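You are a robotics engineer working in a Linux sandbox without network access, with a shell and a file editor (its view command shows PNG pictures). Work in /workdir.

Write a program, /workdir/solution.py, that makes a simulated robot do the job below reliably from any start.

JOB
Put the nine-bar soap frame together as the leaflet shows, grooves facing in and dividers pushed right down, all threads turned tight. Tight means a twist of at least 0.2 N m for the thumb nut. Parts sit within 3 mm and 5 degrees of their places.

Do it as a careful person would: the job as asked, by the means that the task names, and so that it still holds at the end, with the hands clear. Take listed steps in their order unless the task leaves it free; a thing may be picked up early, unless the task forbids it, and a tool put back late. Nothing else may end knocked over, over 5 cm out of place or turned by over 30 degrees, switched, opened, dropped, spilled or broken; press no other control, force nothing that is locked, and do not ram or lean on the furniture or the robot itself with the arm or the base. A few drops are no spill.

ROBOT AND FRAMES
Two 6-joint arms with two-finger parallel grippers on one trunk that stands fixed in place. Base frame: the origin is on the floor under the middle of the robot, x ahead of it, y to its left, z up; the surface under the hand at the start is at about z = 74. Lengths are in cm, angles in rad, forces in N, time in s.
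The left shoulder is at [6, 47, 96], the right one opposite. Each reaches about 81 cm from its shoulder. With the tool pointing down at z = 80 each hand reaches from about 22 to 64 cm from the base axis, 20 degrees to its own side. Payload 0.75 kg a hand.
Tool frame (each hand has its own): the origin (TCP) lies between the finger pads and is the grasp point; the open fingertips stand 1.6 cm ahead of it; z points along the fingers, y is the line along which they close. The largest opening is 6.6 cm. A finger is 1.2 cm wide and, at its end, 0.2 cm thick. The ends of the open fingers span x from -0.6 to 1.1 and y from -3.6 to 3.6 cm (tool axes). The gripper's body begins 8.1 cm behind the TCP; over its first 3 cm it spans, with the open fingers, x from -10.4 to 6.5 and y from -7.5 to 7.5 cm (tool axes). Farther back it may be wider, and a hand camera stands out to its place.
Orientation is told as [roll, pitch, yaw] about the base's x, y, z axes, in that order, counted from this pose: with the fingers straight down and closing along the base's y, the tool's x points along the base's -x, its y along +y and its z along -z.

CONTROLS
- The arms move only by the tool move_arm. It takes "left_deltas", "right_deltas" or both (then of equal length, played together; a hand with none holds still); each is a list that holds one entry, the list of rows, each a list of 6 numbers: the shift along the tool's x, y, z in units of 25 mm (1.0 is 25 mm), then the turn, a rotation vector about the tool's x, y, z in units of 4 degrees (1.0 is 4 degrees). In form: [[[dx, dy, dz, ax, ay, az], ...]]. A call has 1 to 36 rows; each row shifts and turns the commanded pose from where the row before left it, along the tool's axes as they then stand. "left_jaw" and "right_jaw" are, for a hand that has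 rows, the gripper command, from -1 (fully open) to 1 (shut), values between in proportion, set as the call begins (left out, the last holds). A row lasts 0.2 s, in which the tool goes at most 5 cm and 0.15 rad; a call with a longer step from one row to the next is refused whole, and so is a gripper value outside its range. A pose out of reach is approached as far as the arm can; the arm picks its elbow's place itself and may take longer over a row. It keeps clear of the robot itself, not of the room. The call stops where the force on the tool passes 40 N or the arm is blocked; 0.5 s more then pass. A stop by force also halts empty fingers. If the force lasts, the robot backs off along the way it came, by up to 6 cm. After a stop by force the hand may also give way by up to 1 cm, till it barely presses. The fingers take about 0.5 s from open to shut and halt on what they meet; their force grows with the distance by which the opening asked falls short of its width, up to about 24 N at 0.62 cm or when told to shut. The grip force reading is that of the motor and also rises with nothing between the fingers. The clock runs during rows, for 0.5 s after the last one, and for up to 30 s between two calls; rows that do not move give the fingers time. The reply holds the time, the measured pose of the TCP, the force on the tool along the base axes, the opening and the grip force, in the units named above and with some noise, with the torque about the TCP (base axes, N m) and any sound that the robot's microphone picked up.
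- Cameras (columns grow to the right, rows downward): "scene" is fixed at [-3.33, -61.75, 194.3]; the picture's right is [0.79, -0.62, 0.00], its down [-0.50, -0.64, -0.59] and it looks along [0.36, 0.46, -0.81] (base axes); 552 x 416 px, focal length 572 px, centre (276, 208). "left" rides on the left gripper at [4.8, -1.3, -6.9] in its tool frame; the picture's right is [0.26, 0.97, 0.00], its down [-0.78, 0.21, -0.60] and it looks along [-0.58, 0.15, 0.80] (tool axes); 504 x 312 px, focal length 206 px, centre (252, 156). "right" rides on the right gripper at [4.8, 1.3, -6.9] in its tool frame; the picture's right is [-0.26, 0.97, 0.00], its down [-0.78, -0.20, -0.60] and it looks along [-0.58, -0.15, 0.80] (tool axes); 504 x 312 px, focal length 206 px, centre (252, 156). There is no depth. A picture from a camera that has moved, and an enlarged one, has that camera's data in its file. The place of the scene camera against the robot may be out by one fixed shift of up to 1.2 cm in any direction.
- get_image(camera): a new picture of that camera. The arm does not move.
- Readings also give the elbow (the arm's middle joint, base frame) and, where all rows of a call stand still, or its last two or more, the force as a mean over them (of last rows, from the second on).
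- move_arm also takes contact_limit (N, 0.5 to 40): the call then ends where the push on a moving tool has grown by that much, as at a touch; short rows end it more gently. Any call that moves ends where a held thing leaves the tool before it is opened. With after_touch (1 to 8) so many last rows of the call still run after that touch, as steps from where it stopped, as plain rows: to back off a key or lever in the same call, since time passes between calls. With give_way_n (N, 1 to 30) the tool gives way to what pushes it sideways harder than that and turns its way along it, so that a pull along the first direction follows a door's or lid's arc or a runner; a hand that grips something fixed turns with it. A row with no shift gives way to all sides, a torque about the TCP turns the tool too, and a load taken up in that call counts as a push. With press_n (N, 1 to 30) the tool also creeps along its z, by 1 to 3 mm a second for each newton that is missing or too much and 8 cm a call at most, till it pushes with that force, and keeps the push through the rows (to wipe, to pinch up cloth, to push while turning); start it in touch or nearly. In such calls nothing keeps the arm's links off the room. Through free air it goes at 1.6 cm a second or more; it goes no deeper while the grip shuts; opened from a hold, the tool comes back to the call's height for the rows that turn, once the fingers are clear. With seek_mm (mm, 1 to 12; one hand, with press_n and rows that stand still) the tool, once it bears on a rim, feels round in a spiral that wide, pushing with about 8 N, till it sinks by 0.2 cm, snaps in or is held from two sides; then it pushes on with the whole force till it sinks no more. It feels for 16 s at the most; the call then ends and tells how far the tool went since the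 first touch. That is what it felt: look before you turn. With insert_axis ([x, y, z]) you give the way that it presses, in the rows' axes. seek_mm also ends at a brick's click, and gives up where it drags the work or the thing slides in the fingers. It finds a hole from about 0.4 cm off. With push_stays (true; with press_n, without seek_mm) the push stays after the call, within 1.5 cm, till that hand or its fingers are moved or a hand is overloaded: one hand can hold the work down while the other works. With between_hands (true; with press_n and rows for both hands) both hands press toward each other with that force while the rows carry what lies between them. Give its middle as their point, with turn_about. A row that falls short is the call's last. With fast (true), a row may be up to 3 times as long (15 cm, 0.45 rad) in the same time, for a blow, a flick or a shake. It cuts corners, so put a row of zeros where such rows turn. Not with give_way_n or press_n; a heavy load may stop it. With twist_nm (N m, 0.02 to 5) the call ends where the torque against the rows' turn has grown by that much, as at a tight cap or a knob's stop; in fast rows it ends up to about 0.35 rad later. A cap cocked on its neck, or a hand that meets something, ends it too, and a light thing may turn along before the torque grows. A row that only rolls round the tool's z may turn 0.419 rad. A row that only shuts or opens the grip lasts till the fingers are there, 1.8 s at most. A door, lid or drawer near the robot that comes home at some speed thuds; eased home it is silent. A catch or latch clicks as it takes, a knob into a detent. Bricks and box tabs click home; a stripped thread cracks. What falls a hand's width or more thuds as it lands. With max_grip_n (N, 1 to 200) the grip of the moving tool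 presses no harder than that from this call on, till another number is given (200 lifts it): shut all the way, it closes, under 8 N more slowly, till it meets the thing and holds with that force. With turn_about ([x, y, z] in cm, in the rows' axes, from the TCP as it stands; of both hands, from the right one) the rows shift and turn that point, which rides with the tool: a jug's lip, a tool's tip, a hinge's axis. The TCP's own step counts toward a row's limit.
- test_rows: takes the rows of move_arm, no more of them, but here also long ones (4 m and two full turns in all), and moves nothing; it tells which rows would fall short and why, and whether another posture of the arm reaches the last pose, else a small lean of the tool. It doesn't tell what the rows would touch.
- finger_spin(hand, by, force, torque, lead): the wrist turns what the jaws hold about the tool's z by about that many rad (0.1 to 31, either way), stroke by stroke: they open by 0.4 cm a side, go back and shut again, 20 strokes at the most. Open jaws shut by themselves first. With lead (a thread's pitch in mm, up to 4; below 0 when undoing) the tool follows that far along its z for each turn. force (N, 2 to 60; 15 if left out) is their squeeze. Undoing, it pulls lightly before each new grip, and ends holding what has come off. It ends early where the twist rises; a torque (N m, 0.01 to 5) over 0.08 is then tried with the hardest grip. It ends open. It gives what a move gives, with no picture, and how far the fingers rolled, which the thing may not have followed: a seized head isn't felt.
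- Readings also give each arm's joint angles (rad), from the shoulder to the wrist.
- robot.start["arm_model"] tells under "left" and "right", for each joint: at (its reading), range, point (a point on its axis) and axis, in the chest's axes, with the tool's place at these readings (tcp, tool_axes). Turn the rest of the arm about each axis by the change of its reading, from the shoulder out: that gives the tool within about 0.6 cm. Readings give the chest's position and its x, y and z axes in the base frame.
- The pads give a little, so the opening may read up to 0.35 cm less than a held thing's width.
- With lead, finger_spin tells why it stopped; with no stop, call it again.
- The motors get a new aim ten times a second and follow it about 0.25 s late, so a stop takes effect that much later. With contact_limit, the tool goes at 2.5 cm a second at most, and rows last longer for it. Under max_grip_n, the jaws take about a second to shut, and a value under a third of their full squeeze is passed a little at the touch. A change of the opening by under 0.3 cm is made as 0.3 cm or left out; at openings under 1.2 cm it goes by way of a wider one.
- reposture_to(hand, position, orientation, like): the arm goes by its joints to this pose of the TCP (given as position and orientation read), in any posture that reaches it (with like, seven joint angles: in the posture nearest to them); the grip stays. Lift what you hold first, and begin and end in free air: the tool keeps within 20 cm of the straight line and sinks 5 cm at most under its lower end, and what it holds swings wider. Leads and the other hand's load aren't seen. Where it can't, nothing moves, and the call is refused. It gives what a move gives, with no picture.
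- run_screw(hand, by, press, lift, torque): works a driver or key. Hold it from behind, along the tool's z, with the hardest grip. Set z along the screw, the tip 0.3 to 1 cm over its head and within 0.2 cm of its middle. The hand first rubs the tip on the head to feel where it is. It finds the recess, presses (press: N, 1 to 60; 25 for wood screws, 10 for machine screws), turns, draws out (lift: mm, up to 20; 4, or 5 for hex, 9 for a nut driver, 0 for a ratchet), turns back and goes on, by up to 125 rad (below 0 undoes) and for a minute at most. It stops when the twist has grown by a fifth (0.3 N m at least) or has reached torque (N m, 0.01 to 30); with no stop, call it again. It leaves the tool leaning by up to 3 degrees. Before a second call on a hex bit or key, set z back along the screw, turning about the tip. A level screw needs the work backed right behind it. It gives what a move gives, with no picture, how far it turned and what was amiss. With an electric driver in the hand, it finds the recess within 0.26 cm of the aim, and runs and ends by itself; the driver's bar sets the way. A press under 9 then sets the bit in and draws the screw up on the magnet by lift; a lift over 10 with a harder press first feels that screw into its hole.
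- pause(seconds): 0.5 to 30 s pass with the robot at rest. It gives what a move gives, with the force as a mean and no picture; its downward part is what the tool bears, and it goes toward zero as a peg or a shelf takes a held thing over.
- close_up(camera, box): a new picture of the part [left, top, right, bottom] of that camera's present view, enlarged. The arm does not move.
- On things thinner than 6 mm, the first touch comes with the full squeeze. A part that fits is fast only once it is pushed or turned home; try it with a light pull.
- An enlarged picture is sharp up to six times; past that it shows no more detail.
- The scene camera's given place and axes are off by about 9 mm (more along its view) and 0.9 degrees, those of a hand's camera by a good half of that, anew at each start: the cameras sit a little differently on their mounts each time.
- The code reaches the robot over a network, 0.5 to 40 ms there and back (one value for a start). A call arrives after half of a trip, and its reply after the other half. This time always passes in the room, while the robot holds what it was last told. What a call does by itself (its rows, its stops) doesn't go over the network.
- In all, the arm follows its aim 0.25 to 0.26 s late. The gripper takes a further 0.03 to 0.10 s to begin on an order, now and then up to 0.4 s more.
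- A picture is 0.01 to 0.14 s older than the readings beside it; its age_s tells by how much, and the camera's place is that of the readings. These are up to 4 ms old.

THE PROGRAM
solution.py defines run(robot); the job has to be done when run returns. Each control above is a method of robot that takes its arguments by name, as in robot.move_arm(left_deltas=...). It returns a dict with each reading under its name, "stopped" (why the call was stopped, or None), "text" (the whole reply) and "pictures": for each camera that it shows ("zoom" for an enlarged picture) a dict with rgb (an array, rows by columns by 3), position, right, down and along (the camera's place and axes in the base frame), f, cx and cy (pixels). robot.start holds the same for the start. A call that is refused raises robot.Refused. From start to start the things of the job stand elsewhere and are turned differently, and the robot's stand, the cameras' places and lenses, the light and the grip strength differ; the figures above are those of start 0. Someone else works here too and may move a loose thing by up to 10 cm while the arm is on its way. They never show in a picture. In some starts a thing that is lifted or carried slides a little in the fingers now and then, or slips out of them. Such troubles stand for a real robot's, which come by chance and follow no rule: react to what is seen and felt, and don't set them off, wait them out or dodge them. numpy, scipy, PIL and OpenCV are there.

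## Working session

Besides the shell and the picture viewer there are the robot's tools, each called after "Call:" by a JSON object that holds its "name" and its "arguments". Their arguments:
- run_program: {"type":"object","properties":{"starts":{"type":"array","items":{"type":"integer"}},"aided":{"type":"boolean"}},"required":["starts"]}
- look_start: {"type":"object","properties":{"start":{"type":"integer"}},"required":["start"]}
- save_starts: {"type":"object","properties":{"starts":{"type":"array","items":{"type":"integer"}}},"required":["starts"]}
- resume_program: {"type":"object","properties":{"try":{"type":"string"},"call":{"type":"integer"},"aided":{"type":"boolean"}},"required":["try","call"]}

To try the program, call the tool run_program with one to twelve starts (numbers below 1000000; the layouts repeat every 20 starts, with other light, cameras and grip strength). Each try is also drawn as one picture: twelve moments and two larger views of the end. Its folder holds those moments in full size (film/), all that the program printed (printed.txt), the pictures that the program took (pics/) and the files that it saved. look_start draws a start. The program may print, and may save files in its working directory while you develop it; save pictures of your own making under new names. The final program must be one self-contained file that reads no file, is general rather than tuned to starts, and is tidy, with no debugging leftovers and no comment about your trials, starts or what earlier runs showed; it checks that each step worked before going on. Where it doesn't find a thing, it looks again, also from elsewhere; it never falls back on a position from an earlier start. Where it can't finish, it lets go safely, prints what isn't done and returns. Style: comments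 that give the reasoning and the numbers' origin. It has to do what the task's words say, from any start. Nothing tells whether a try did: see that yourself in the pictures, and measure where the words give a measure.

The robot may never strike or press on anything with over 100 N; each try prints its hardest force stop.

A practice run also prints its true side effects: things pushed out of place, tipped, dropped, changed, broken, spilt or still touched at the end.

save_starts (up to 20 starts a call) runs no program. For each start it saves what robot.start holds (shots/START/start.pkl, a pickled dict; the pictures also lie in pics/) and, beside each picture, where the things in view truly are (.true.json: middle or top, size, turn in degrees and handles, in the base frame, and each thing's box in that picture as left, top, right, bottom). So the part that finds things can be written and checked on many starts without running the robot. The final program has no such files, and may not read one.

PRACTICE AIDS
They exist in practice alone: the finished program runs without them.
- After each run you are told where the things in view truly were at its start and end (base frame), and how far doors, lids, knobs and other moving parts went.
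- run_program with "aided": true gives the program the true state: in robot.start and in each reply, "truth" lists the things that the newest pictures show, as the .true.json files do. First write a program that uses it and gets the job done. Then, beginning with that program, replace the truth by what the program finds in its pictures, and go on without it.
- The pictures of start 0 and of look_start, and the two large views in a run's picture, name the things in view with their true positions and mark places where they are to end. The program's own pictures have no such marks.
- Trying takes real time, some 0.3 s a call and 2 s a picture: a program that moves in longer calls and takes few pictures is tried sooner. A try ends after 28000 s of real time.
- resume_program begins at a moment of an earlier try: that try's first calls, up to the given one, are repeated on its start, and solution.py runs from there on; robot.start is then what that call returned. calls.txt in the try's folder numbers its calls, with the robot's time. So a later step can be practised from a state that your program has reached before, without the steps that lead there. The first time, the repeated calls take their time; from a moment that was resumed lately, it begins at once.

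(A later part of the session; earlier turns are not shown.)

```bash
cd /workdir && ls && wc -l src/* && cat final.py && cat build.sh
```

```text
G.pkl
__pycache__
armerr.pkl
build.sh
cams5.pkl
cams5b.pkl
contrasts.npy
dev.py
devhook.py
dist.py
drops.py
dry.py
ev.py
exp.py
explib.py
explib2.py
final.py
kin.py
lg.sh
mont.py
o1.txt
o2.txt
off.py
off_old.py
old
ov.py
pics
resume.sh
runs
shots
sn.py
snap.py
snaps
solution.py
src
start0
stitch.py
sub.py
t1.py
t10.py
t11.py
t12.py
t13.py
t14.py
t15.py
t16.py
t2.py
t2b.py
t3.py
t4.py
t5.py
t6.py
t7.py
t8.py
t9.py
tl.sh
view
views.py
    83 src/a_geom.py
   223 src/b_model.py
   451 src/c_vision.py
   204 src/d_arm.py
   270 src/e_cell.py
   482 src/f_find.py
   100 src/g_grasp.py
   351 src/h_hands.py
   625 src/i_job.py
  2789 total
# src without the development lines -> solution.py
import glob,re,py_compile,sys
s=''.join(open(f).read() for f in sorted(glob.glob('/workdir/src/[a-y]_*.py')))
s=''.join(l for l in s.splitlines(True) if not re.search(r'self\.note\(|self\.verbose|self\.checkpoint\(',l))
s=s.replace("def do_job(job):\n","def run(robot):\n    job = Job(robot)\n").replace("\n\ndef run(robot):\n    do_job(Job(robot))\n","")
assert not re.search(r'truth|\bshow\(|verbose|do_job',s)
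out=sys.argv[1] if sys.argv[1:] else '/workdir/solution.py'
open(out,'w').write(s);py_compile.compile(out,doraise=True)
print(len(s.splitlines()),'lines; longest',max(map(len,s.splitlines())))
#!/bin/sh
# build.sh [extra files]: src modules plus the given files -> solution.py
cat src/[a-y]_*.py "$@" > solution.py && python3 -m py_compile solution.py
```

```bash
cd /workdir && ./build.sh devhook.py && OPENBLAS_NUM_THREADS=1 timeout 500 python3 dry.py 0 2>&1 | tail -20
```

```text
0 done 18 moves 351 65s [38.8  2.3] -180 over 3.0 sL0.1 sL3.6 eR0.2 eR4.0 lL0.1 lL0.4 cR0.4 cR1.4 bL0.1 bL3.4 nR0.0 nR1.1 nR1.2 nR6.6> nL0.3
```

```bash
cd /workdir && cat src/a_geom.py src/b_model.py
```

```text
"""Puts the nine-bar soap frame together: sides, ends, long and cross dividers, clamp bars, thumb nuts.

The fits have less than a millimetre of play, while the arms' readings are off by degrees. So the program keeps
a model of every part, arm and camera, and fits the models' edges to each picture with one Kalman filter.
That finds the parts and calibrates the arms at the same time; while one hand works, the other one watches.
The base is first slid to the front of the table, where the hands can point straight down at its seats.
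"""
import collections
import contextlib
import copy
import itertools

import cv2
import numpy as np
from scipy.ndimage import map_coordinates
from scipy.spatial.transform import Rotation

# ---------------------------------------------------------------------------------------------
# Poses: 4 x 4 matrices, lengths in cm, angles in rad
# ---------------------------------------------------------------------------------------------

DEG = np.pi / 180
X, Y, Z = np.eye(3)


def turn(vector):
    return cv2.Rodrigues(np.array(vector, float))[0]


def turn_of(matrix):
    return Rotation.from_matrix(matrix).as_rotvec()


def pose(position=(0, 0, 0), rotation=np.eye(3)):
    T = np.eye(4)
    T[:3, :3], T[:3, 3] = rotation, position
    return T


def flat(x, y, z, yaw=0.0):
    return pose((x, y, z), turn(Z * yaw))


def inverse(T):
    return pose(-T[:3, :3].T @ T[:3, 3], T[:3, :3].T)


def apply(T, points):
    return np.asarray(points, float) @ T[:3, :3].T + T[:3, 3]


def step_pose(step):
    return pose(step[:3], turn(step[3:]))


def step_between(A, B):
    """Shift and turn that lead from pose A to pose B, in A's axes."""
    T = inverse(A) @ B
    return np.r_[T[:3, 3], turn_of(T[:3, :3])]


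def shifted(T, shift):
    return pose(T[:3, 3] + shift, T[:3, :3])


def yaw_of(T):
    return np.arctan2(T[1, 0], T[0, 0])


def wrap(angle, period=2 * np.pi):
    return (angle + period / 2) % period - period / 2


def unit(vector):
    return vector / np.linalg.norm(vector)


def cost_of(option):
    """Options are tuples that begin with their cost or their merit."""
    return option[0]


norm = np.linalg.norm


# ---------------------------------------------------------------------------------------------
# Models of the things. Each is a few convex solids; its origin is the middle of its foot,
# x runs along it and z up.
# ---------------------------------------------------------------------------------------------

TABLE_Z = 74.0
TABLE, WHITE, BROWN, YELLOW, RACK, BLUE, PINK, GROOVE, BLACK, STEEL, HOLE, FINGER, VOID, HIDDEN = range(14)


class Solid:
    """The convex body between two matching rings of corners."""

    def __init__(self, first, second, tint):
        first, second = np.array(first, float), np.array(second, float)
        n = len(first)
        self.tint = tint
        self.corners = np.vstack([first, second])
        ring = [(i, (i + 1) % n) for i in range(n)]
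        self.edges = np.array(ring + [(a + n, b + n) for a, b in ring] + [(i, i + n) for i in range(n)])
        caps = [np.cross(r[1] - r[0], r[2] - r[0]) for r in (first, second)]
        normals = np.vstack([np.cross(np.roll(first, -1, 0) - first, second - first)] + caps)
        points = np.vstack([first, first[0], second[0]])
        outward = np.sign(np.sum(normals * (points - self.corners.mean(0)), axis=1))
        self.normals = normals * (outward / norm(normals, axis=1))[:, None]
        self.offsets = np.sum(self.normals * points, axis=1)


def prism(outline, axis, low, high, tint):
    """A convex outline, given in the two other axes, drawn out along one axis."""
    return Solid(*(np.insert(np.array(outline, float), axis, level, axis=1) for level in (low, high)), tint)


def oblong(xs, ys, z):
    return [(xs[0], ys[0], z), (xs[1], ys[0], z), (xs[1], ys[1], z), (xs[0], ys[1], z)]


def box(xs, ys, zs, tint):
    return Solid(oblong(xs, ys, zs[0]), oblong(xs, ys, zs[1]), tint)


def disc(x, y, radius, zs, tint, sides=20):
    angles = np.arange(sides) * 2 * np.pi / sides
    return prism(np.c_[x + radius * np.cos(angles), y + radius * np.sin(angles)], 2, zs[0], zs[1], tint)


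def span(half):
    return -half, half


# The outer sizes are the parts' own; grooves, slots and chamfers were measured in enlarged pictures.
# Every fit has about 0.6 mm of play a side, and a chamfer that catches another 1.5 mm.
PLATE_TOP, FLOOR_TOP, POST_TOP, BAR_TOP = 1.6, 2.0, 6.2, 7.4    # over the base's foot
STUD_X, STUD_Y = 11.8, 8.05     # from the base's middle; the sides and the bars run from stud to stud
END_X, CROSS_X, LONG_Y = 10.45, 3.35, 2.55      # and here stand the ends and the dividers
SLOT = 0.21     # half the width of a groove or a slot
RACK_BOARD, BAR_RAIL = 0.8, 1.6     # heights of a rack's board, and of the rails that the bars lie on


def base_solids():
    """A plate with a raised floor. At each corner, a post guides an end, and a wing on the post guides a side."""
    solids = [box(span(13.5), span(10.5), (0, PLATE_TOP), WHITE), box(span(9.85), span(7.45), (PLATE_TOP, FLOOR_TOP), WHITE)]

    def guide(inner, outer):
        return np.array([(inner, PLATE_TOP), (outer, PLATE_TOP), (outer, POST_TOP), (inner + 0.15, POST_TOP), (inner, POST_TOP - 0.4)])

    for sx, sy in itertools.product((1, -1), repeat=2):
        solids += [prism(guide(11.09, 12.5) * (sx, 1), 1, sy * 6.31, sy * 9.35, BROWN),
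                   prism(guide(8.67, 9.35) * (sy, 1), 0, sx * 8.7, sx * 11.09, BROWN),
                   disc(sx * STUD_X, sy * STUD_Y, 0.3, (POST_TOP, 8.75), STEEL)]
    return solids


def wall_solids(length, groove_at):
    """A side or an end: a back plate and three panels with the grooves between them, facing +y."""
    half, top, a, b = length / 2, 4.6, groove_at - SLOT, groove_at + SLOT
    back = [(0.12 - half, 0), (half - 0.12, 0), (half, 0.25), (half, top), (-half, top), (-half, 0.25)]
    middle = [(-a, 0), (a, 0), (a, top - 0.3), (a - 0.16, top), (0.16 - a, top), (-a, top - 0.3)]
    outer = np.array([(b, 0), (half - 0.12, 0), (half, 0.25), (half, top), (b + 0.16, top), (b, top - 0.3)])
    panels = [prism(panel, 1, 0.15, 0.55, YELLOW) for panel in (middle, outer, outer * (-1, 1))]
    grooves = [box((k * a, k * b), (0.15, 0.548), (0.002, top - 0.3), GROOVE) for k in (1, -1)]
    return [prism(back, 1, -0.55, 0.15, YELLOW)] + panels + grooves


def divider_solids(length, slot_at, slots_up, tint):
    """A strip and three tabs, with the slots between the tabs."""
    half, top, mid, a, b = length / 2, 4.2, 2.05, slot_at - SLOT, slot_at + SLOT
    if slots_up:
        strip = [(0.19 - half, 0), (half - 0.19, 0), (half, 0.3), (half, mid), (-half, mid), (-half, 0.3)]
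        middle = [(-a, mid), (a, mid), (a, top - 0.28), (a - 0.17, top), (0.17 - a, top), (-a, top - 0.28)]
        outer = np.array([(b, mid), (half, mid), (half, top), (b + 0.17, top), (b, top - 0.28)])
    else:
        strip = [(-half, mid), (half, mid), (half, top), (-half, top)]
        middle = [(-a, mid), (a, mid), (a, 0.28), (a - 0.17, 0), (0.17 - a, 0), (-a, 0.28)]
        outer = np.array([(b, mid), (half, mid), (half, 0.3), (half - 0.19, 0), (b + 0.17, 0), (b, 0.28)])
    return [prism(part, 1, -0.15, 0.15, tint) for part in (strip, middle, outer, outer * (-1, 1))]


def rack_solids(length, rail_at, for_bars):
    """A board with two slotted rails. The rails only count as what hides things and is in the way."""
    rails = [(-3.55, 10.5, 2.2)] + [(-11.8, -4.45, BAR_RAIL)] * for_bars
    return [box(span(length / 2), span(12.5), (0, RACK_BOARD), RACK)] + [
        box((x - 0.58, x + 0.58), (near, far), (RACK_BOARD, top), HIDDEN) for near, far, top in rails for x in span(rail_at)]


def finger_solids(side):
    """Four tapering pieces, from the tip back, as the hands' cameras show them. The inner faces form a narrow V."""
    rings = [oblong(xs, side * np.array(ys), z) for xs, ys, z in (
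        ((-0.11, 0.88), (-0.013, 0.158), 1.52), ((-1.09, 1.41), (0.258, 1.42), -1.23), ((-2.05, 2.0), (0.45, 2.25), -3.45),
        ((-2.65, 2.85), (0.55, 2.45), -4.75), ((-2.65, 3.05), (0.55, 2.45), -7.7))]
    return [Solid(a, b, tint) for a, b, tint in zip(rings, rings[1:], (FINGER, HIDDEN, HIDDEN, HIDDEN))]


SOLIDS = {
    'base': base_solids(),
    'base without studs': [solid for solid in base_solids() if solid.tint != STEEL],
    'side': wall_solids(22.0, CROSS_X),
    'end': wall_solids(14.9, LONG_Y),
    'long divider': divider_solids(20.5, CROSS_X, True, BLUE),
    'cross divider': divider_solids(15.7, LONG_Y, False, PINK),
    'bar': [box(span(13.0), span(1.0), (0, 1.2), BROWN)] + [disc(x, 0, 0.4, (-0.002, 1.202), HOLE, 12) for x in span(STUD_X)],
    'nut': [disc(0, 0, 1.35, (0.57, 1.6), BLACK, 12), disc(0, 0, 0.6, (0, 0.57), YELLOW, 12),
            disc(0, 0, 0.33, (-0.002, 1.602), HOLE, 12)],
    'long rack': rack_solids(27.0, 7.0, True),
    'short rack': rack_solids(20.0, 5.2, False),
    'finger+': finger_solids(1),
    'finger-': finger_solids(-1),
    # The gripper's body as the task gives it, and the wrist behind it. What follows are generous envelopes.
    'hand': [box((-10.4, 6.5), span(7.5), (-11.1, -8.1), HIDDEN), box((-10.4, 6.5), span(4.5), (-15.0, -11.1), HIDDEN),
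             box(span(3.5), span(4.0), (-23.0, -15.0), HIDDEN)],
    'link': [box(span(4.0), span(5.0), (-4.0, 34.0), HIDDEN)],
    'turret': [disc(0, 0, 8.0, (-12.0, 4.0), HIDDEN, 8)],
    'platform': [box((-10, 18.2), span(61), (70, 84), VOID)],
    'leaflet': [box((0, 30), span(25), (0, 30), HIDDEN)],
    'room': [box((-60, 0), (side * 62, side * 100), (0, 130), HIDDEN) for side in (1, -1)],
    'floor': [box((-150, 0), span(150), (-1, 0.001), VOID)]}


class Shape:
    """A model's solids, with their planes and points along their edges gathered for distance tests."""

    def __init__(self, solids):
        self.solids = solids
        self.normals = np.vstack([solid.normals for solid in solids])
        self.offsets = np.concatenate([solid.offsets for solid in solids])
        self.firsts = np.cumsum([0] + [len(solid.offsets) for solid in solids[:-1]])
        points = np.vstack([np.linspace(a, b, min(int(norm(b - a) / 0.7) + 2, 60))
                            for solid in solids for a, b in solid.corners[solid.edges]])
        self.points = points[np.unique(np.round(points / 0.2), axis=0, return_index=True)[1]]
        self.low, self.high = points.min(0), points.max(0)
        self.middle, self.size = (self.low + self.high) / 2, self.high - self.low
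        self.corners = np.array(list(itertools.product(*zip(self.low, self.high))))

    def distance(self, points, enough):
        near = points[np.all((points > self.low - enough) & (points < self.high + enough), axis=1)]
        if not len(near):
            return enough
        return min(np.maximum.reduceat(near @ self.normals.T - self.offsets, self.firsts, axis=1).min(), enough)


SHAPES = {kind: Shape(solids) for kind, solids in SOLIDS.items()}


class Body:
    """A thing, a hand or a camera, with its pose in the frame of whatever carries it."""

    def __init__(self, kind, local=np.eye(4), parent=None):
        self.kind, self.local, self.parent = kind, local, parent
        self.shape = SHAPES.get(kind)

    @property
    def T(self):
        return self.local if self.parent is None else self.parent.T @ self.local

    @property
    def at(self):
        return self.T[:3, 3]

    @property
    def middle(self):
        return apply(self.T, self.shape.middle)

    @property
    def corners(self):
        return apply(self.T, self.shape.corners)

    def put(self, T):
        self.local = T if self.parent is None else inverse(self.parent.T) @ T

    def hand_to(self, parent):
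        T = self.T
        self.parent = parent
        self.put(T)

    def chain(self):
        return [self] + (self.parent.chain() if self.parent else [])

    def state(self):
        return self.local

    def restate(self, state, step):
        self.local = state @ step_pose(step)

    def twists(self):
        """Shift and turn, in its own axes, for a unit of each of the six numbers that place it."""
        return np.eye(6)


def gap(movers, obstacles, table=False, enough=5.0):
    """The least distance between two sets of bodies, below 0 where they overlap, and enough at the most."""
    least = enough
    placed = [(body.shape, body.T, body.middle) for body in obstacles]
    for mover in movers:
        own, T, middle = mover.shape, mover.T, mover.middle
        if table:
            least = min(least, apply(T, own.points)[:, 2].min() - TABLE_Z)
        for shape, U, other_middle in placed:
            if norm(middle - other_middle) < (norm(own.size) + norm(shape.size)) / 2 + least:
                between = inverse(U) @ T
                least = min(least, shape.distance(apply(between, own.points), max(least, 0)),
                            own.distance(apply(inverse(between), shape.points), max(least, 0)))
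    return least
```

```bash
cd /workdir && cat src/c_vision.py
```

```text
# ---------------------------------------------------------------------------------------------
# Seeing: the models' edges are drawn into each picture and pulled onto the picture's edges
# ---------------------------------------------------------------------------------------------

# Look of each material on a level face, as the cameras show it: log brightness, log red/green, log blue/green.
LOOKS = np.array([
    (5.20, 0.08, -0.18),    # table
    (5.45, 0.00, 0.00),     # white
    (4.65, 0.27, -0.28),    # brown
    (5.00, 0.15, -0.47),    # yellow
    (4.90, 0.16, -0.29),    # rack
    (5.00, -0.27, 0.19),    # blue
    (5.05, 0.55, 0.14),     # pink
    (4.30, 0.19, -0.55),    # groove
    (4.30, -0.02, 0.03),    # black
    (4.90, 0.00, 0.00),     # steel
    (3.40, 0.20, -0.20),    # hole
    (3.70, 0.02, -0.02),    # finger
    (4.30, 0.04, -0.08),    # void: the floor and the robot's platform, of any brightness
    (3.70, 0.00, 0.00)])    # hidden
UPRIGHT_SHADE = np.array([-0.55, 0.06, -0.12])      # an upright face is darker, and tinged by the table
LOOK_SPREAD = np.array([0.35, 0.06, 0.08])          # how much a look varies with the light
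FITTING = 0.55      # of the marks of a thing that is there, 0.75 to 0.95 lie on an edge; by chance, under 0.4
GAMMA = 2.0     # of the cameras, near enough


def look_of(rgb):
    """Brightness and hue as logarithms, so that exposure and cast drop out of any difference."""
    logs = np.log(rgb + 8.0)
    return np.stack([np.log(rgb.mean(-1) + 8.0), logs[..., 0] - logs[..., 1], logs[..., 2] - logs[..., 1]], -1)


def sample(image, points):
    points = points.astype(np.float32)
    return cv2.remap(image, points[..., 0], points[..., 1], cv2.INTER_LINEAR, borderMode=cv2.BORDER_REPLICATE)


@contextlib.contextmanager
def posed(stance):
    """For a while, the arms' models stand as they did for an earlier picture, or as they are planned to."""
    now = [(arm, arm.q, arm.width) for arm, _, _ in stance]
    for arm, q, width in stance:
        arm.stand(q, width)
    try:
        yield
    finally:
        for arm, q, width in now:
            arm.stand(q, width)


def in_turn(views):
    """Goes through pictures, or their marks, with the arms' models standing as they did for each."""
    for view in views:
        with posed(view.stance):
            yield view


class View:
    """One picture, plain or enlarged, and the camera (x right, y down, z along) that took it."""

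    def __init__(self, picture, camera, stance=()):
        self.camera, self.stance = camera, stance
        self.rgb = np.asarray(picture['rgb'], np.float32)
        self.f = picture['f']
        self.centre = np.array([picture['cx'], picture['cy']]) - 0.5
        self.size = np.array(self.rgb.shape[1::-1])
        self.blurred = {}

    def looks(self, blur):
        sigma = round(1.2 * blur) / 2
        if sigma not in self.blurred:
            self.blurred[sigma] = look_of(cv2.GaussianBlur(self.rgb, (0, 0), sigma))
        return self.blurred[sigma]

    def halved(self):
        half = copy.copy(self)
        half.size, half.f, half.centre = self.size // 2, self.f / 2, (self.centre - 0.5) / 2
        even = self.rgb[:2 * half.size[1], :2 * half.size[0]]
        half.rgb = cv2.resize(even, tuple(half.size), interpolation=cv2.INTER_AREA)
        return half

    def pixels(self, in_camera):
        return self.f * in_camera[..., :2] / np.maximum(in_camera[..., 2:], 1e-3) + self.centre

    def project(self, points):
        return self.pixels(apply(inverse(self.camera.T), points))

    def rays(self, pixels):
        flat_part = (np.asarray(pixels, float) - self.centre) / self.f
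        return np.concatenate([flat_part, np.ones_like(flat_part[..., :1])], -1)

    def on_level(self, pixels, z):
        T = self.camera.T
        rays = self.rays(pixels) @ T[:3, :3].T
        return T[:3, 3] + rays * ((z - T[2, 3]) / np.minimum(rays[..., 2:], -1e-3))

    def inside(self, pixels, margin=0):
        return np.all((pixels >= margin) & (pixels <= self.size - 1 - margin), axis=-1)

    def cast(self, pixels, bodies):
        """Depth, material and face normal (camera axes) of what the models show at these pixels."""
        to_camera = inverse(self.camera.T)
        rays = self.rays(pixels)
        up = to_camera[:3, 2]
        depth = (TABLE_Z - self.camera.at[2]) / np.minimum(rays @ up, -1e-3)
        tint, normal = np.full(len(rays), TABLE), np.tile(up, (len(rays), 1))
        low, high = pixels.min(0), pixels.max(0)
        for body in bodies:
            T = to_camera @ body.T
            for solid in body.shape.solids:
                corners = apply(T, solid.corners)
                if corners[:, 2].max() < 0.5:
                    continue
                near = np.arange(len(rays))
                if corners[:, 2].min() > 0.5:
                    drawn = self.pixels(corners)
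                    a, b = drawn.min(0), drawn.max(0)
                    if (a > high).any() or (b < low).any():
                        continue
                    near = np.flatnonzero((pixels[:, 0] >= a[0]) & (pixels[:, 0] <= b[0])
                                          & (pixels[:, 1] >= a[1]) & (pixels[:, 1] <= b[1]))
                normals = solid.normals @ T[:3, :3].T
                slope = rays[near] @ normals.T
                t = (solid.offsets + normals @ T[:3, 3]) / np.where(np.abs(slope) < 1e-9, 1e-9, slope)
                entries = np.where(slope < 0, t, -1e9)
                entry, leave = entries.max(1, initial=-1e9), np.where(slope >= 0, t, 1e9).min(1, initial=1e9)
                hit = (entry < leave) & (entry > 0.5) & (entry < depth[near])
                if hit.any():
                    depth[near[hit]], tint[near[hit]] = entry[hit], solid.tint
                    normal[near[hit]] = normals[entries[hit].argmax(1)]
        return depth, tint, normal


class Marks:
    """Points on the visible edges of some bodies in one view, with the contrast expected there."""

    def __init__(self, view, bodies, scene, spacing=6.0):
        self.view, self.stance, self.bodies = view, view.stance, list(bodies)
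        to_camera = inverse(view.camera.T)
        found = [self.spread(k, to_camera @ body.T, spacing) for k, body in enumerate(self.bodies)]
        self.owner, self.local, self.points, along, self.edge = (np.concatenate(column) for column in zip(*found))
        self.count = len(self.owner)
        if not self.count:
            return
        pixels = view.pixels(self.points)
        tangent = view.pixels(self.points + 0.01 * along) - pixels
        tangent /= norm(tangent, axis=1, keepdims=True) + 1e-12
        self.normal = tangent[:, ::-1] * (1, -1)
        # Rays just beside a point tell whether it is seen; rays farther out, what lies either side.
        beside = pixels + np.array([-0.05, 0.05, -1.8, 1.8])[:, None, None] * self.normal
        depth, tint, face = (a.reshape(4, self.count, *a.shape[1:]) for a in view.cast(beside.reshape(-1, 2), scene))
        gap = depth[:2] - self.points[:, 2]
        seen = (gap.min(0) > -0.08) & (np.abs(gap).min(0) < 0.08)
        bent = np.sum(face[0] * face[1], axis=1) < 0.8
        real = (tint[0] != tint[1]) | bent | (np.abs(gap).max(0) > 0.25)
        clean = (tint[0] == tint[2]) & (tint[1] == tint[3]) & (tint != HIDDEN).all(0)
        clean &= (np.sum(face[:2] * face[2:], axis=2) > 0.8).all(0) | (tint[0] != tint[1])
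        upright = (1 - np.clip(face[2:] @ to_camera[:3, 2], 0, 1)) * (tint[2:] < STEEL)
        looks = LOOKS[tint[2:]] + UPRIGHT_SHADE * upright[..., None]
        self.contrast, self.crease = looks[1] - looks[0], tint[2] == tint[3]
        # Where an upright face meets something else, each tinges the other, and the step in hue is smaller.
        self.contrast[:, 1:] *= 1 - 0.3 * upright.max(0)[:, None] * ~self.crease[:, None]
        # The hue of something nearly black tells little.
        dark = np.clip(np.exp(4.9 - looks[..., :1].min(0)), 1.0, 3.5)
        self.spreads = LOOK_SPREAD * dark ** (0.2, 1.0, 1.0)
        self.spreads[(tint[2:] == VOID).any(0), 0] *= 3
        # A face that is seen at less than 15 degrees mirrors its surroundings, and its edges show only half the time.
        grazing = np.abs(np.sum(face[2:] * self.points, axis=2)).min(0) / norm(self.points, axis=1)
        self.plain = np.interp(grazing, (0.2, 0.35), (0.3, 1.0))
        keep = seen & real & clean & (norm(self.contrast / self.spreads, axis=1) > 0.9)
        for name in ('owner', 'local', 'points', 'normal', 'contrast', 'spreads', 'crease', 'plain', 'edge'):
            setattr(self, name, getattr(self, name)[keep])
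        self.count = int(keep.sum())

    def spread(self, index, T, spacing):
        view, solids = self.view, self.bodies[index].shape.solids
        ends = np.concatenate([solid.corners[solid.edges] for solid in solids])
        in_camera = apply(T, ends)
        depth = np.maximum(in_camera[..., 2].mean(1), 3.0)
        length = norm(ends[:, 1] - ends[:, 0], axis=1) * view.f / depth
        counts = np.where(length > 1.0, np.clip(np.round(length / spacing), 1, 300), 0).astype(int)
        edge = np.repeat(np.arange(len(ends)), counts)
        part = ((np.arange(len(edge)) - np.repeat(np.cumsum(counts) - counts, counts) + 0.5) / counts[edge])[:, None]
        local = ends[edge, 0] * (1 - part) + ends[edge, 1] * part
        points = apply(T, local)
        ok = (points[:, 2] > 1.5) & view.inside(view.pixels(points), 4)
        # The fingers' model is true only as their own hand's camera sees them.
        ok &= solids[0].tint != FINGER or self.bodies[index].parent is view.camera.parent
        along = (in_camera[:, 1] - in_camera[:, 0])[edge[ok]]
        return np.full(ok.sum(), index), local[ok], points[ok], along, edge[ok] + 1000 * index

    def world(self):
        points = np.empty_like(self.local)
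        for k, body in enumerate(self.bodies):
            points[self.owner == k] = apply(body.T, self.local[self.owner == k])
        return points

    def likeness(self, contrast):
        """0 to 1: how well a measured contrast agrees with the expected one, in kind and in size."""
        expected, measured = (self.contrast / self.spreads)[:, None], contrast / self.spreads[:, None]
        share = np.sum(measured * expected, -1) / np.sum(expected ** 2, -1)
        # Shade may deepen a step in brightness, and blur may wash out half of a step in hue.
        light = np.maximum(np.abs(measured[..., 0] - 1.3 * expected[..., 0]) - 0.6 * np.abs(expected[..., 0]), 0)
        hue, own = measured[..., 1:], expected[..., 1:]
        depth = np.clip(np.sum(hue * own, -1) / (np.sum(own ** 2, -1) + 1e-6), 0.5, 1.4)
        miss = light ** 2 + np.sum((hue - depth[..., None] * own) ** 2, -1) / (1 + 0.03 * np.sum(own ** 2, -1))
        return np.clip(share / 0.4, 0, 1) / (1 + (miss / 3.0) ** 2)

    def search(self, reach):
        """Look across each mark, reach pixels either way, for the few edges that could be its own."""
        self.origin = self.view.project(self.world())
        limit = np.broadcast_to(reach, self.count)[:, None] + 0.5
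        steps = np.arange(-int(limit.max()) - 3, int(limit.max()) + 4)
        line = self.origin[:, None] + steps[None, :, None] * self.normal[:, None]
        tangent = (self.normal[:, ::-1] * (-1, 1))[:, None]
        colours = sum(sample(self.view.rgb, line + k * tangent) for k in (-1.3, 0, 1.3)) / 3
        # The lens blurs the light itself, so an edge lies midway only with the gamma taken out.
        light = 255 * (colours / 255) ** GAMMA
        slope = norm(light[:, 2:] - light[:, :-2], axis=2)
        before, here, after = slope[:, :-2], slope[:, 1:-1], slope[:, 2:]
        looks = look_of(colours)
        # Where the picture is nearly black on both sides, a missing edge says little as well.
        self.weight = self.plain * np.clip(colours[:, np.abs(steps) <= 3].mean(-1).max(1) / 60, 0.3, 1)
        contrast = looks[:, 4:] - looks[:, :-4]
        merit = self.likeness(contrast)
        # Light from the white base can make an upright face brighter than the top.
        merit = np.maximum(merit, 0.5 * self.crease[:, None] * self.likeness(-contrast))
        merit *= (here >= before) & (here > after) & self.view.inside(line[:, 2:-2], 2) & (np.abs(steps[2:-2]) <= limit)
        # A shadow's border is soft: it spreads its change over more pixels than a real edge.
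        sharp = here / (norm(light[:, 4:] - light[:, :-4], axis=2) + 2.0)
        merit *= np.clip((sharp - 0.3) / 0.3, 0, 1)
        place = steps[2:-2] + 0.5 * (before - after) / np.minimum(before - 2 * here + after, -1e-6)
        best = np.argsort(-merit, axis=1)[:, :4]
        self.places, self.merits = np.take_along_axis(place, best, 1), np.take_along_axis(merit, best, 1)

    def misses(self, width):
        """Distance from each mark to its most likely edge, and the trust in that pairing."""
        now = np.sum((self.view.project(self.world()) - self.origin) * self.normal, axis=1)
        miss = self.places - now[:, None]
        trust = self.merits / (1 + (miss / np.reshape(width, (-1, 1))) ** 2) ** 2
        best = trust.argmax(1)[:, None]
        miss, top = np.take_along_axis(miss, best, 1)[:, 0], np.take_along_axis(trust, best, 1)[:, 0]
        return miss, top * top / (trust.sum(1) + 1e-9)

    def errors(self):
        """Error in pixels shared by the marks of one edge: 0.4 in the picture, 0.2 mm in the model."""
        return np.hypot(0.4, 0.02 * self.view.f / self.points[:, 2])

    def hits(self):
        miss, trust = self.misses(3 * self.errors())
        return (np.abs(miss) < 2.5 * self.errors()) & (trust > 0.12)

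    def pulls(self):
        """How far each mark moves across its edge for a shift along each of the base frame's axes."""
        C = self.view.camera.T
        p = apply(inverse(C), self.world())
        return np.c_[self.normal, -np.sum(self.normal * p[:, :2], axis=1) / p[:, 2]] * self.view.f / p[:, 2:] @ C[:3, :3].T

    def slopes(self, free):
        """How far each mark moves across its edge for each of the numbers that place the free bodies."""
        points, across = self.world(), self.pulls()
        chains, camera_chain = [body.chain() for body in self.bodies], self.view.camera.chain()
        J = np.zeros((self.count, 6 * len(free)))
        for k, body in enumerate(free):
            sign = np.array([body in chain for chain in chains], float)[self.owner] - (body in camera_chain)
            if sign.any():
                T = body.T
                moment = np.cross(points - T[:3, 3], across)
                J[:, 6 * k:6 * k + 6] = sign[:, None] * np.c_[across @ T[:3, :3], moment @ T[:3, :3]] @ body.twists()
        return J


class Support(collections.namedtuple('Support', 'share weakest count')):
    """The share of a thing's marks that lie on an edge, that share in its worst direction, and the number of marks."""

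    @property
    def worth(self):
        return min(self.share, self.weakest + 0.15)

    @property
    def fits(self):
        return self.share >= FITTING and self.weakest >= 0.6 * FITTING


def support(marked, group):
    """How well a group of bodies fits. One that has slid along itself still fits with most marks, but not in that direction."""
    rows = [np.zeros((0, 5))]
    for marks in marked:
        own = np.isin(marks.owner, [k for k, body in enumerate(marks.bodies) if body in group])
        rows.append(np.c_[marks.hit, marks.weight, marks.pull @ group[0].T[:3, :3]][own])
    hits, weight, pulls = np.split(np.vstack(rows), (1, 2), axis=1)
    by_axis = weight * np.minimum(4 * pulls ** 2 / np.sum(pulls ** 2, axis=1, keepdims=True), 1)
    weakest = np.min((np.sum(hits * by_axis, axis=0) + 3) / (by_axis.sum(0) + 4))
    return Support(np.sum(hits * weight) / max(weight.sum(), 1), weakest, len(hits))


def pair_up(marked, A, beam=80):
    """Decides which edge belongs to which mark, by a beam search; A holds the marks' moves per sigma.

    Each guess takes the marks in turn, pairs them with an edge or with none, and narrows its estimate.
    """
    places, merits, errors, crowd = (np.concatenate(column) for column in zip(*(
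        (marks.places, marks.merits, marks.errors(), np.bincount(marks.owner)[marks.owner] * np.bincount(marks.edge)[marks.edge])
        for marks in marked)))
    chosen = np.flatnonzero(merits[:, 0] > 0.1)
    if len(chosen) < 4:
        return np.zeros(A.shape[1])
    shuffle = np.random.default_rng(0)
    chosen = chosen[np.argsort(shuffle.exponential(size=len(chosen)) * np.sqrt(crowd[chosen]))[:60 + 50 * len(marked)]]
    squares, axes = np.linalg.eigh(A[chosen].T @ A[chosen])
    sizes, axes = np.sqrt(np.abs(squares[::-1])), axes.T[::-1]
    n = int(np.clip(np.sum(sizes > 1.0), 1, 18))
    means, spreads, scores = np.zeros((1, n)), np.eye(n)[None], np.zeros(1)
    key = shuffle.integers(1, 10 ** 9, n)
    for i, a in zip(chosen, A[chosen] @ axes[:n].T):
        gain = spreads @ a
        variance = gain @ a + (1.5 * errors[i]) ** 2 + 0.02 ** 2 * (a @ a)
        miss = places[i] - (means @ a)[:, None]
        # Odds against a chance edge (one in 30 pixels); one mark in three may show no edge at all.
        odds = 8.0 * merits[i] * np.exp(-0.5 * miss ** 2 / variance[:, None]) / np.sqrt(variance)[:, None]
        options = (scores[:, None] + np.log(np.c_[odds + 1e-9, np.full(len(means), 0.33)])).ravel()
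        order = np.argsort(-options)[:3 * beam]
        parent, pick = np.divmod(order[options[order] > options.max() - 14], odds.shape[1] + 1)
        paired = (pick < odds.shape[1]) / variance[parent]
        moved = means[parent] + gain[parent] * (paired * miss[parent, np.minimum(pick, odds.shape[1] - 1)])[:, None]
        cells = np.round(moved * sizes[:n] / np.sqrt(len(chosen)) / 1.5).astype(np.int64) @ key
        keep = np.sort(np.unique(cells, return_index=True)[1])[:beam]
        parent, g = parent[keep], gain[parent[keep]]
        spreads = spreads[parent] - g[:, :, None] * g[:, None] * paired[keep, None, None]
        means, scores = moved[keep], options[order[keep]]
    return means[0] @ axes[:n]


def doubt(shift, angle):
    """Standard deviations of a pose along and about its own axes, from cm and degrees."""
    return np.maximum(np.r_[np.broadcast_to(shift, 3), np.broadcast_to(angle, 3) * DEG], 1e-4)


class Belief:
    """A Kalman filter over the poses of all things, arms and cameras; each picture is one update."""

    def __init__(self):
        self.bodies, self.P = [], np.zeros((0, 0))

    def part(self, body):
        k = 6 * self.bodies.index(body)
        return slice(k, k + 6)

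    def doubt(self, body):
        return np.sqrt(np.diag(self.P)[self.part(body)])

    def loosen(self, body, doubts, kept=1.0, frame=None):
        """Adds doubt, told in the body's axes or in another frame's; of the old doubt the share kept stays."""
        if body not in self.bodies:
            self.bodies.append(body)
            self.P = np.pad(self.P, (0, 6))
        root = np.diag(doubts)
        if frame is not None:
            T = inverse(body.T) @ frame
            R = T[:3, :3]
            root = np.block([[R, np.cross(T[:3, 3], R.T).T], [0 * R, R]]) @ root
        part = self.part(body)
        self.P[part] *= kept
        self.P[:, part] *= kept
        self.P[part, part] += root @ root.T

    def reset(self, body, doubts, frame=None):
        self.loosen(body, doubts, 0.0, frame)

    def forget(self, body):
        part = self.part(body)
        self.P = np.delete(np.delete(self.P, part, 0), part, 1)
        self.bodies.remove(body)

    def saved(self):
        return [body.state() for body in self.bodies], self.P.copy()

    def restore(self, saved):
        self.step_from(saved[0], np.zeros(len(self.P)))
        self.P = saved[1].copy()

    def step_from(self, states, step):
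        for body, state, own in zip(self.bodies, states, step.reshape(-1, 6)):
            body.restate(state, own)

    def update(self, views, bodies, scene):
        """Fits the bodies to some pictures at once. Gives the marks of each picture that shows any."""
        states, P = self.saved()
        variances, axes = np.linalg.eigh(P)
        root = axes * np.sqrt(np.maximum(variances, 1e-12))
        scales, marked, moves = {}, [], []
        for view in in_turn(views if bodies else ()):
            marks, coarse, scale = Marks(view, bodies, scene), view, 1
            reach = np.percentile(3 * norm(marks.slopes(self.bodies) @ root, axis=1), 80) if marks.count >= 6 else 0
            while reach > 36 * scale and scale < 4:
                coarse, scale = coarse.halved(), 2 * scale
            marks = Marks(coarse, bodies, scene, 4.0) if scale > 1 else marks
            if reach and marks.count:
                moves.append(marks.slopes(self.bodies) @ root)
                marks.search(np.clip(3.3 * norm(moves[-1], axis=1) + 2, 3, 45))
                scales[view], marked = scale, marked + [marks]
        if not marked:
            return []
        sigmas = pair_up(marked, np.vstack(moves))
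        self.step_from(states, root @ sigmas)
        # Then least squares, with a window round each mark that narrows from round to round.
        for rounds in (((2.0, 2.0), (1.0, 1.5)), ((2.5, 0), (2.0, 0), (2.0, 0))):
            marked = [Marks(view, bodies, scene) for view in in_turn(scales)]
            marked = [marks for marks in marked if marks.count]
            for marks in in_turn(marked):
                marks.search(np.maximum(1.5 * np.dot(rounds[0], (1, scales[marks.view])), 3 * marks.errors()))
            for window in rounds:
                H, pull = np.eye(len(P)), 0.0
                for marks in in_turn(marked):
                    width, errors = np.dot(window, (1, scales[marks.view])), marks.errors()
                    miss, trust = marks.misses(width * np.maximum(errors, 0.5))
                    A = marks.slopes(self.bodies) @ root
                    # An edge tells two things, where its two ends are, however many marks it bears.
                    weight = trust / (0.5 ** 2 + errors ** 2 * np.maximum(np.bincount(marks.edge, trust)[marks.edge] / 2, 1))
                    H, pull = H + A.T @ (A * weight[:, None]), pull + A.T @ (weight * (miss + A @ sigmas))
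                sigmas = np.linalg.solve(H, pull + 0 * sigmas)
                self.step_from(states, root @ sigmas)
        self.P = root @ np.linalg.solve(H, root.T)
        for marks in in_turn(marked):
            marks.hit, marks.pull = marks.hits(), marks.pulls()
        return marked


def step_merits(view, bodies, scene, mover, steps, blur):
    """Tries many steps of a mover that carries the bodies. Gives each step's summed merit, and the number of marks."""
    marks = Marks(view, bodies, scene, spacing=max(5.0, 2.0 * blur))
    if not marks.count:
        return np.zeros(len(steps)), 0
    looks = view.looks(blur)
    local, to_camera = apply(inverse(mover.T), marks.world()), inverse(view.camera.T) @ mover.T
    rotations = Rotation.from_rotvec(steps[:, 3:]).as_matrix()
    across, merits = 1.3 * blur * marks.normal[:, None], []
    for k in range(0, len(steps), 1000):
        moved = local @ rotations[k:k + 1000].transpose(0, 2, 1) + steps[k:k + 1000, None, :3]
        pixels = view.pixels(apply(to_camera, moved)).transpose(1, 0, 2)
        merit = marks.likeness(sample(looks, pixels + across) - sample(looks, pixels - across))
        merits.append(np.sum(np.where(view.inside(pixels), merit, 0.4), axis=0))
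    return np.concatenate(merits), marks.count


def grid(*ranges):
    """All steps of a six-axis grid; each range is (limit, pitch), or 0 for an axis that is held."""
    axes = [np.arange(-round(r[0] / r[1]), round(r[0] / r[1]) + 1) * r[1] if r else [0.0] for r in ranges]
    return np.stack(np.meshgrid(*axes, indexing='ij'), -1).reshape(-1, 6)
```

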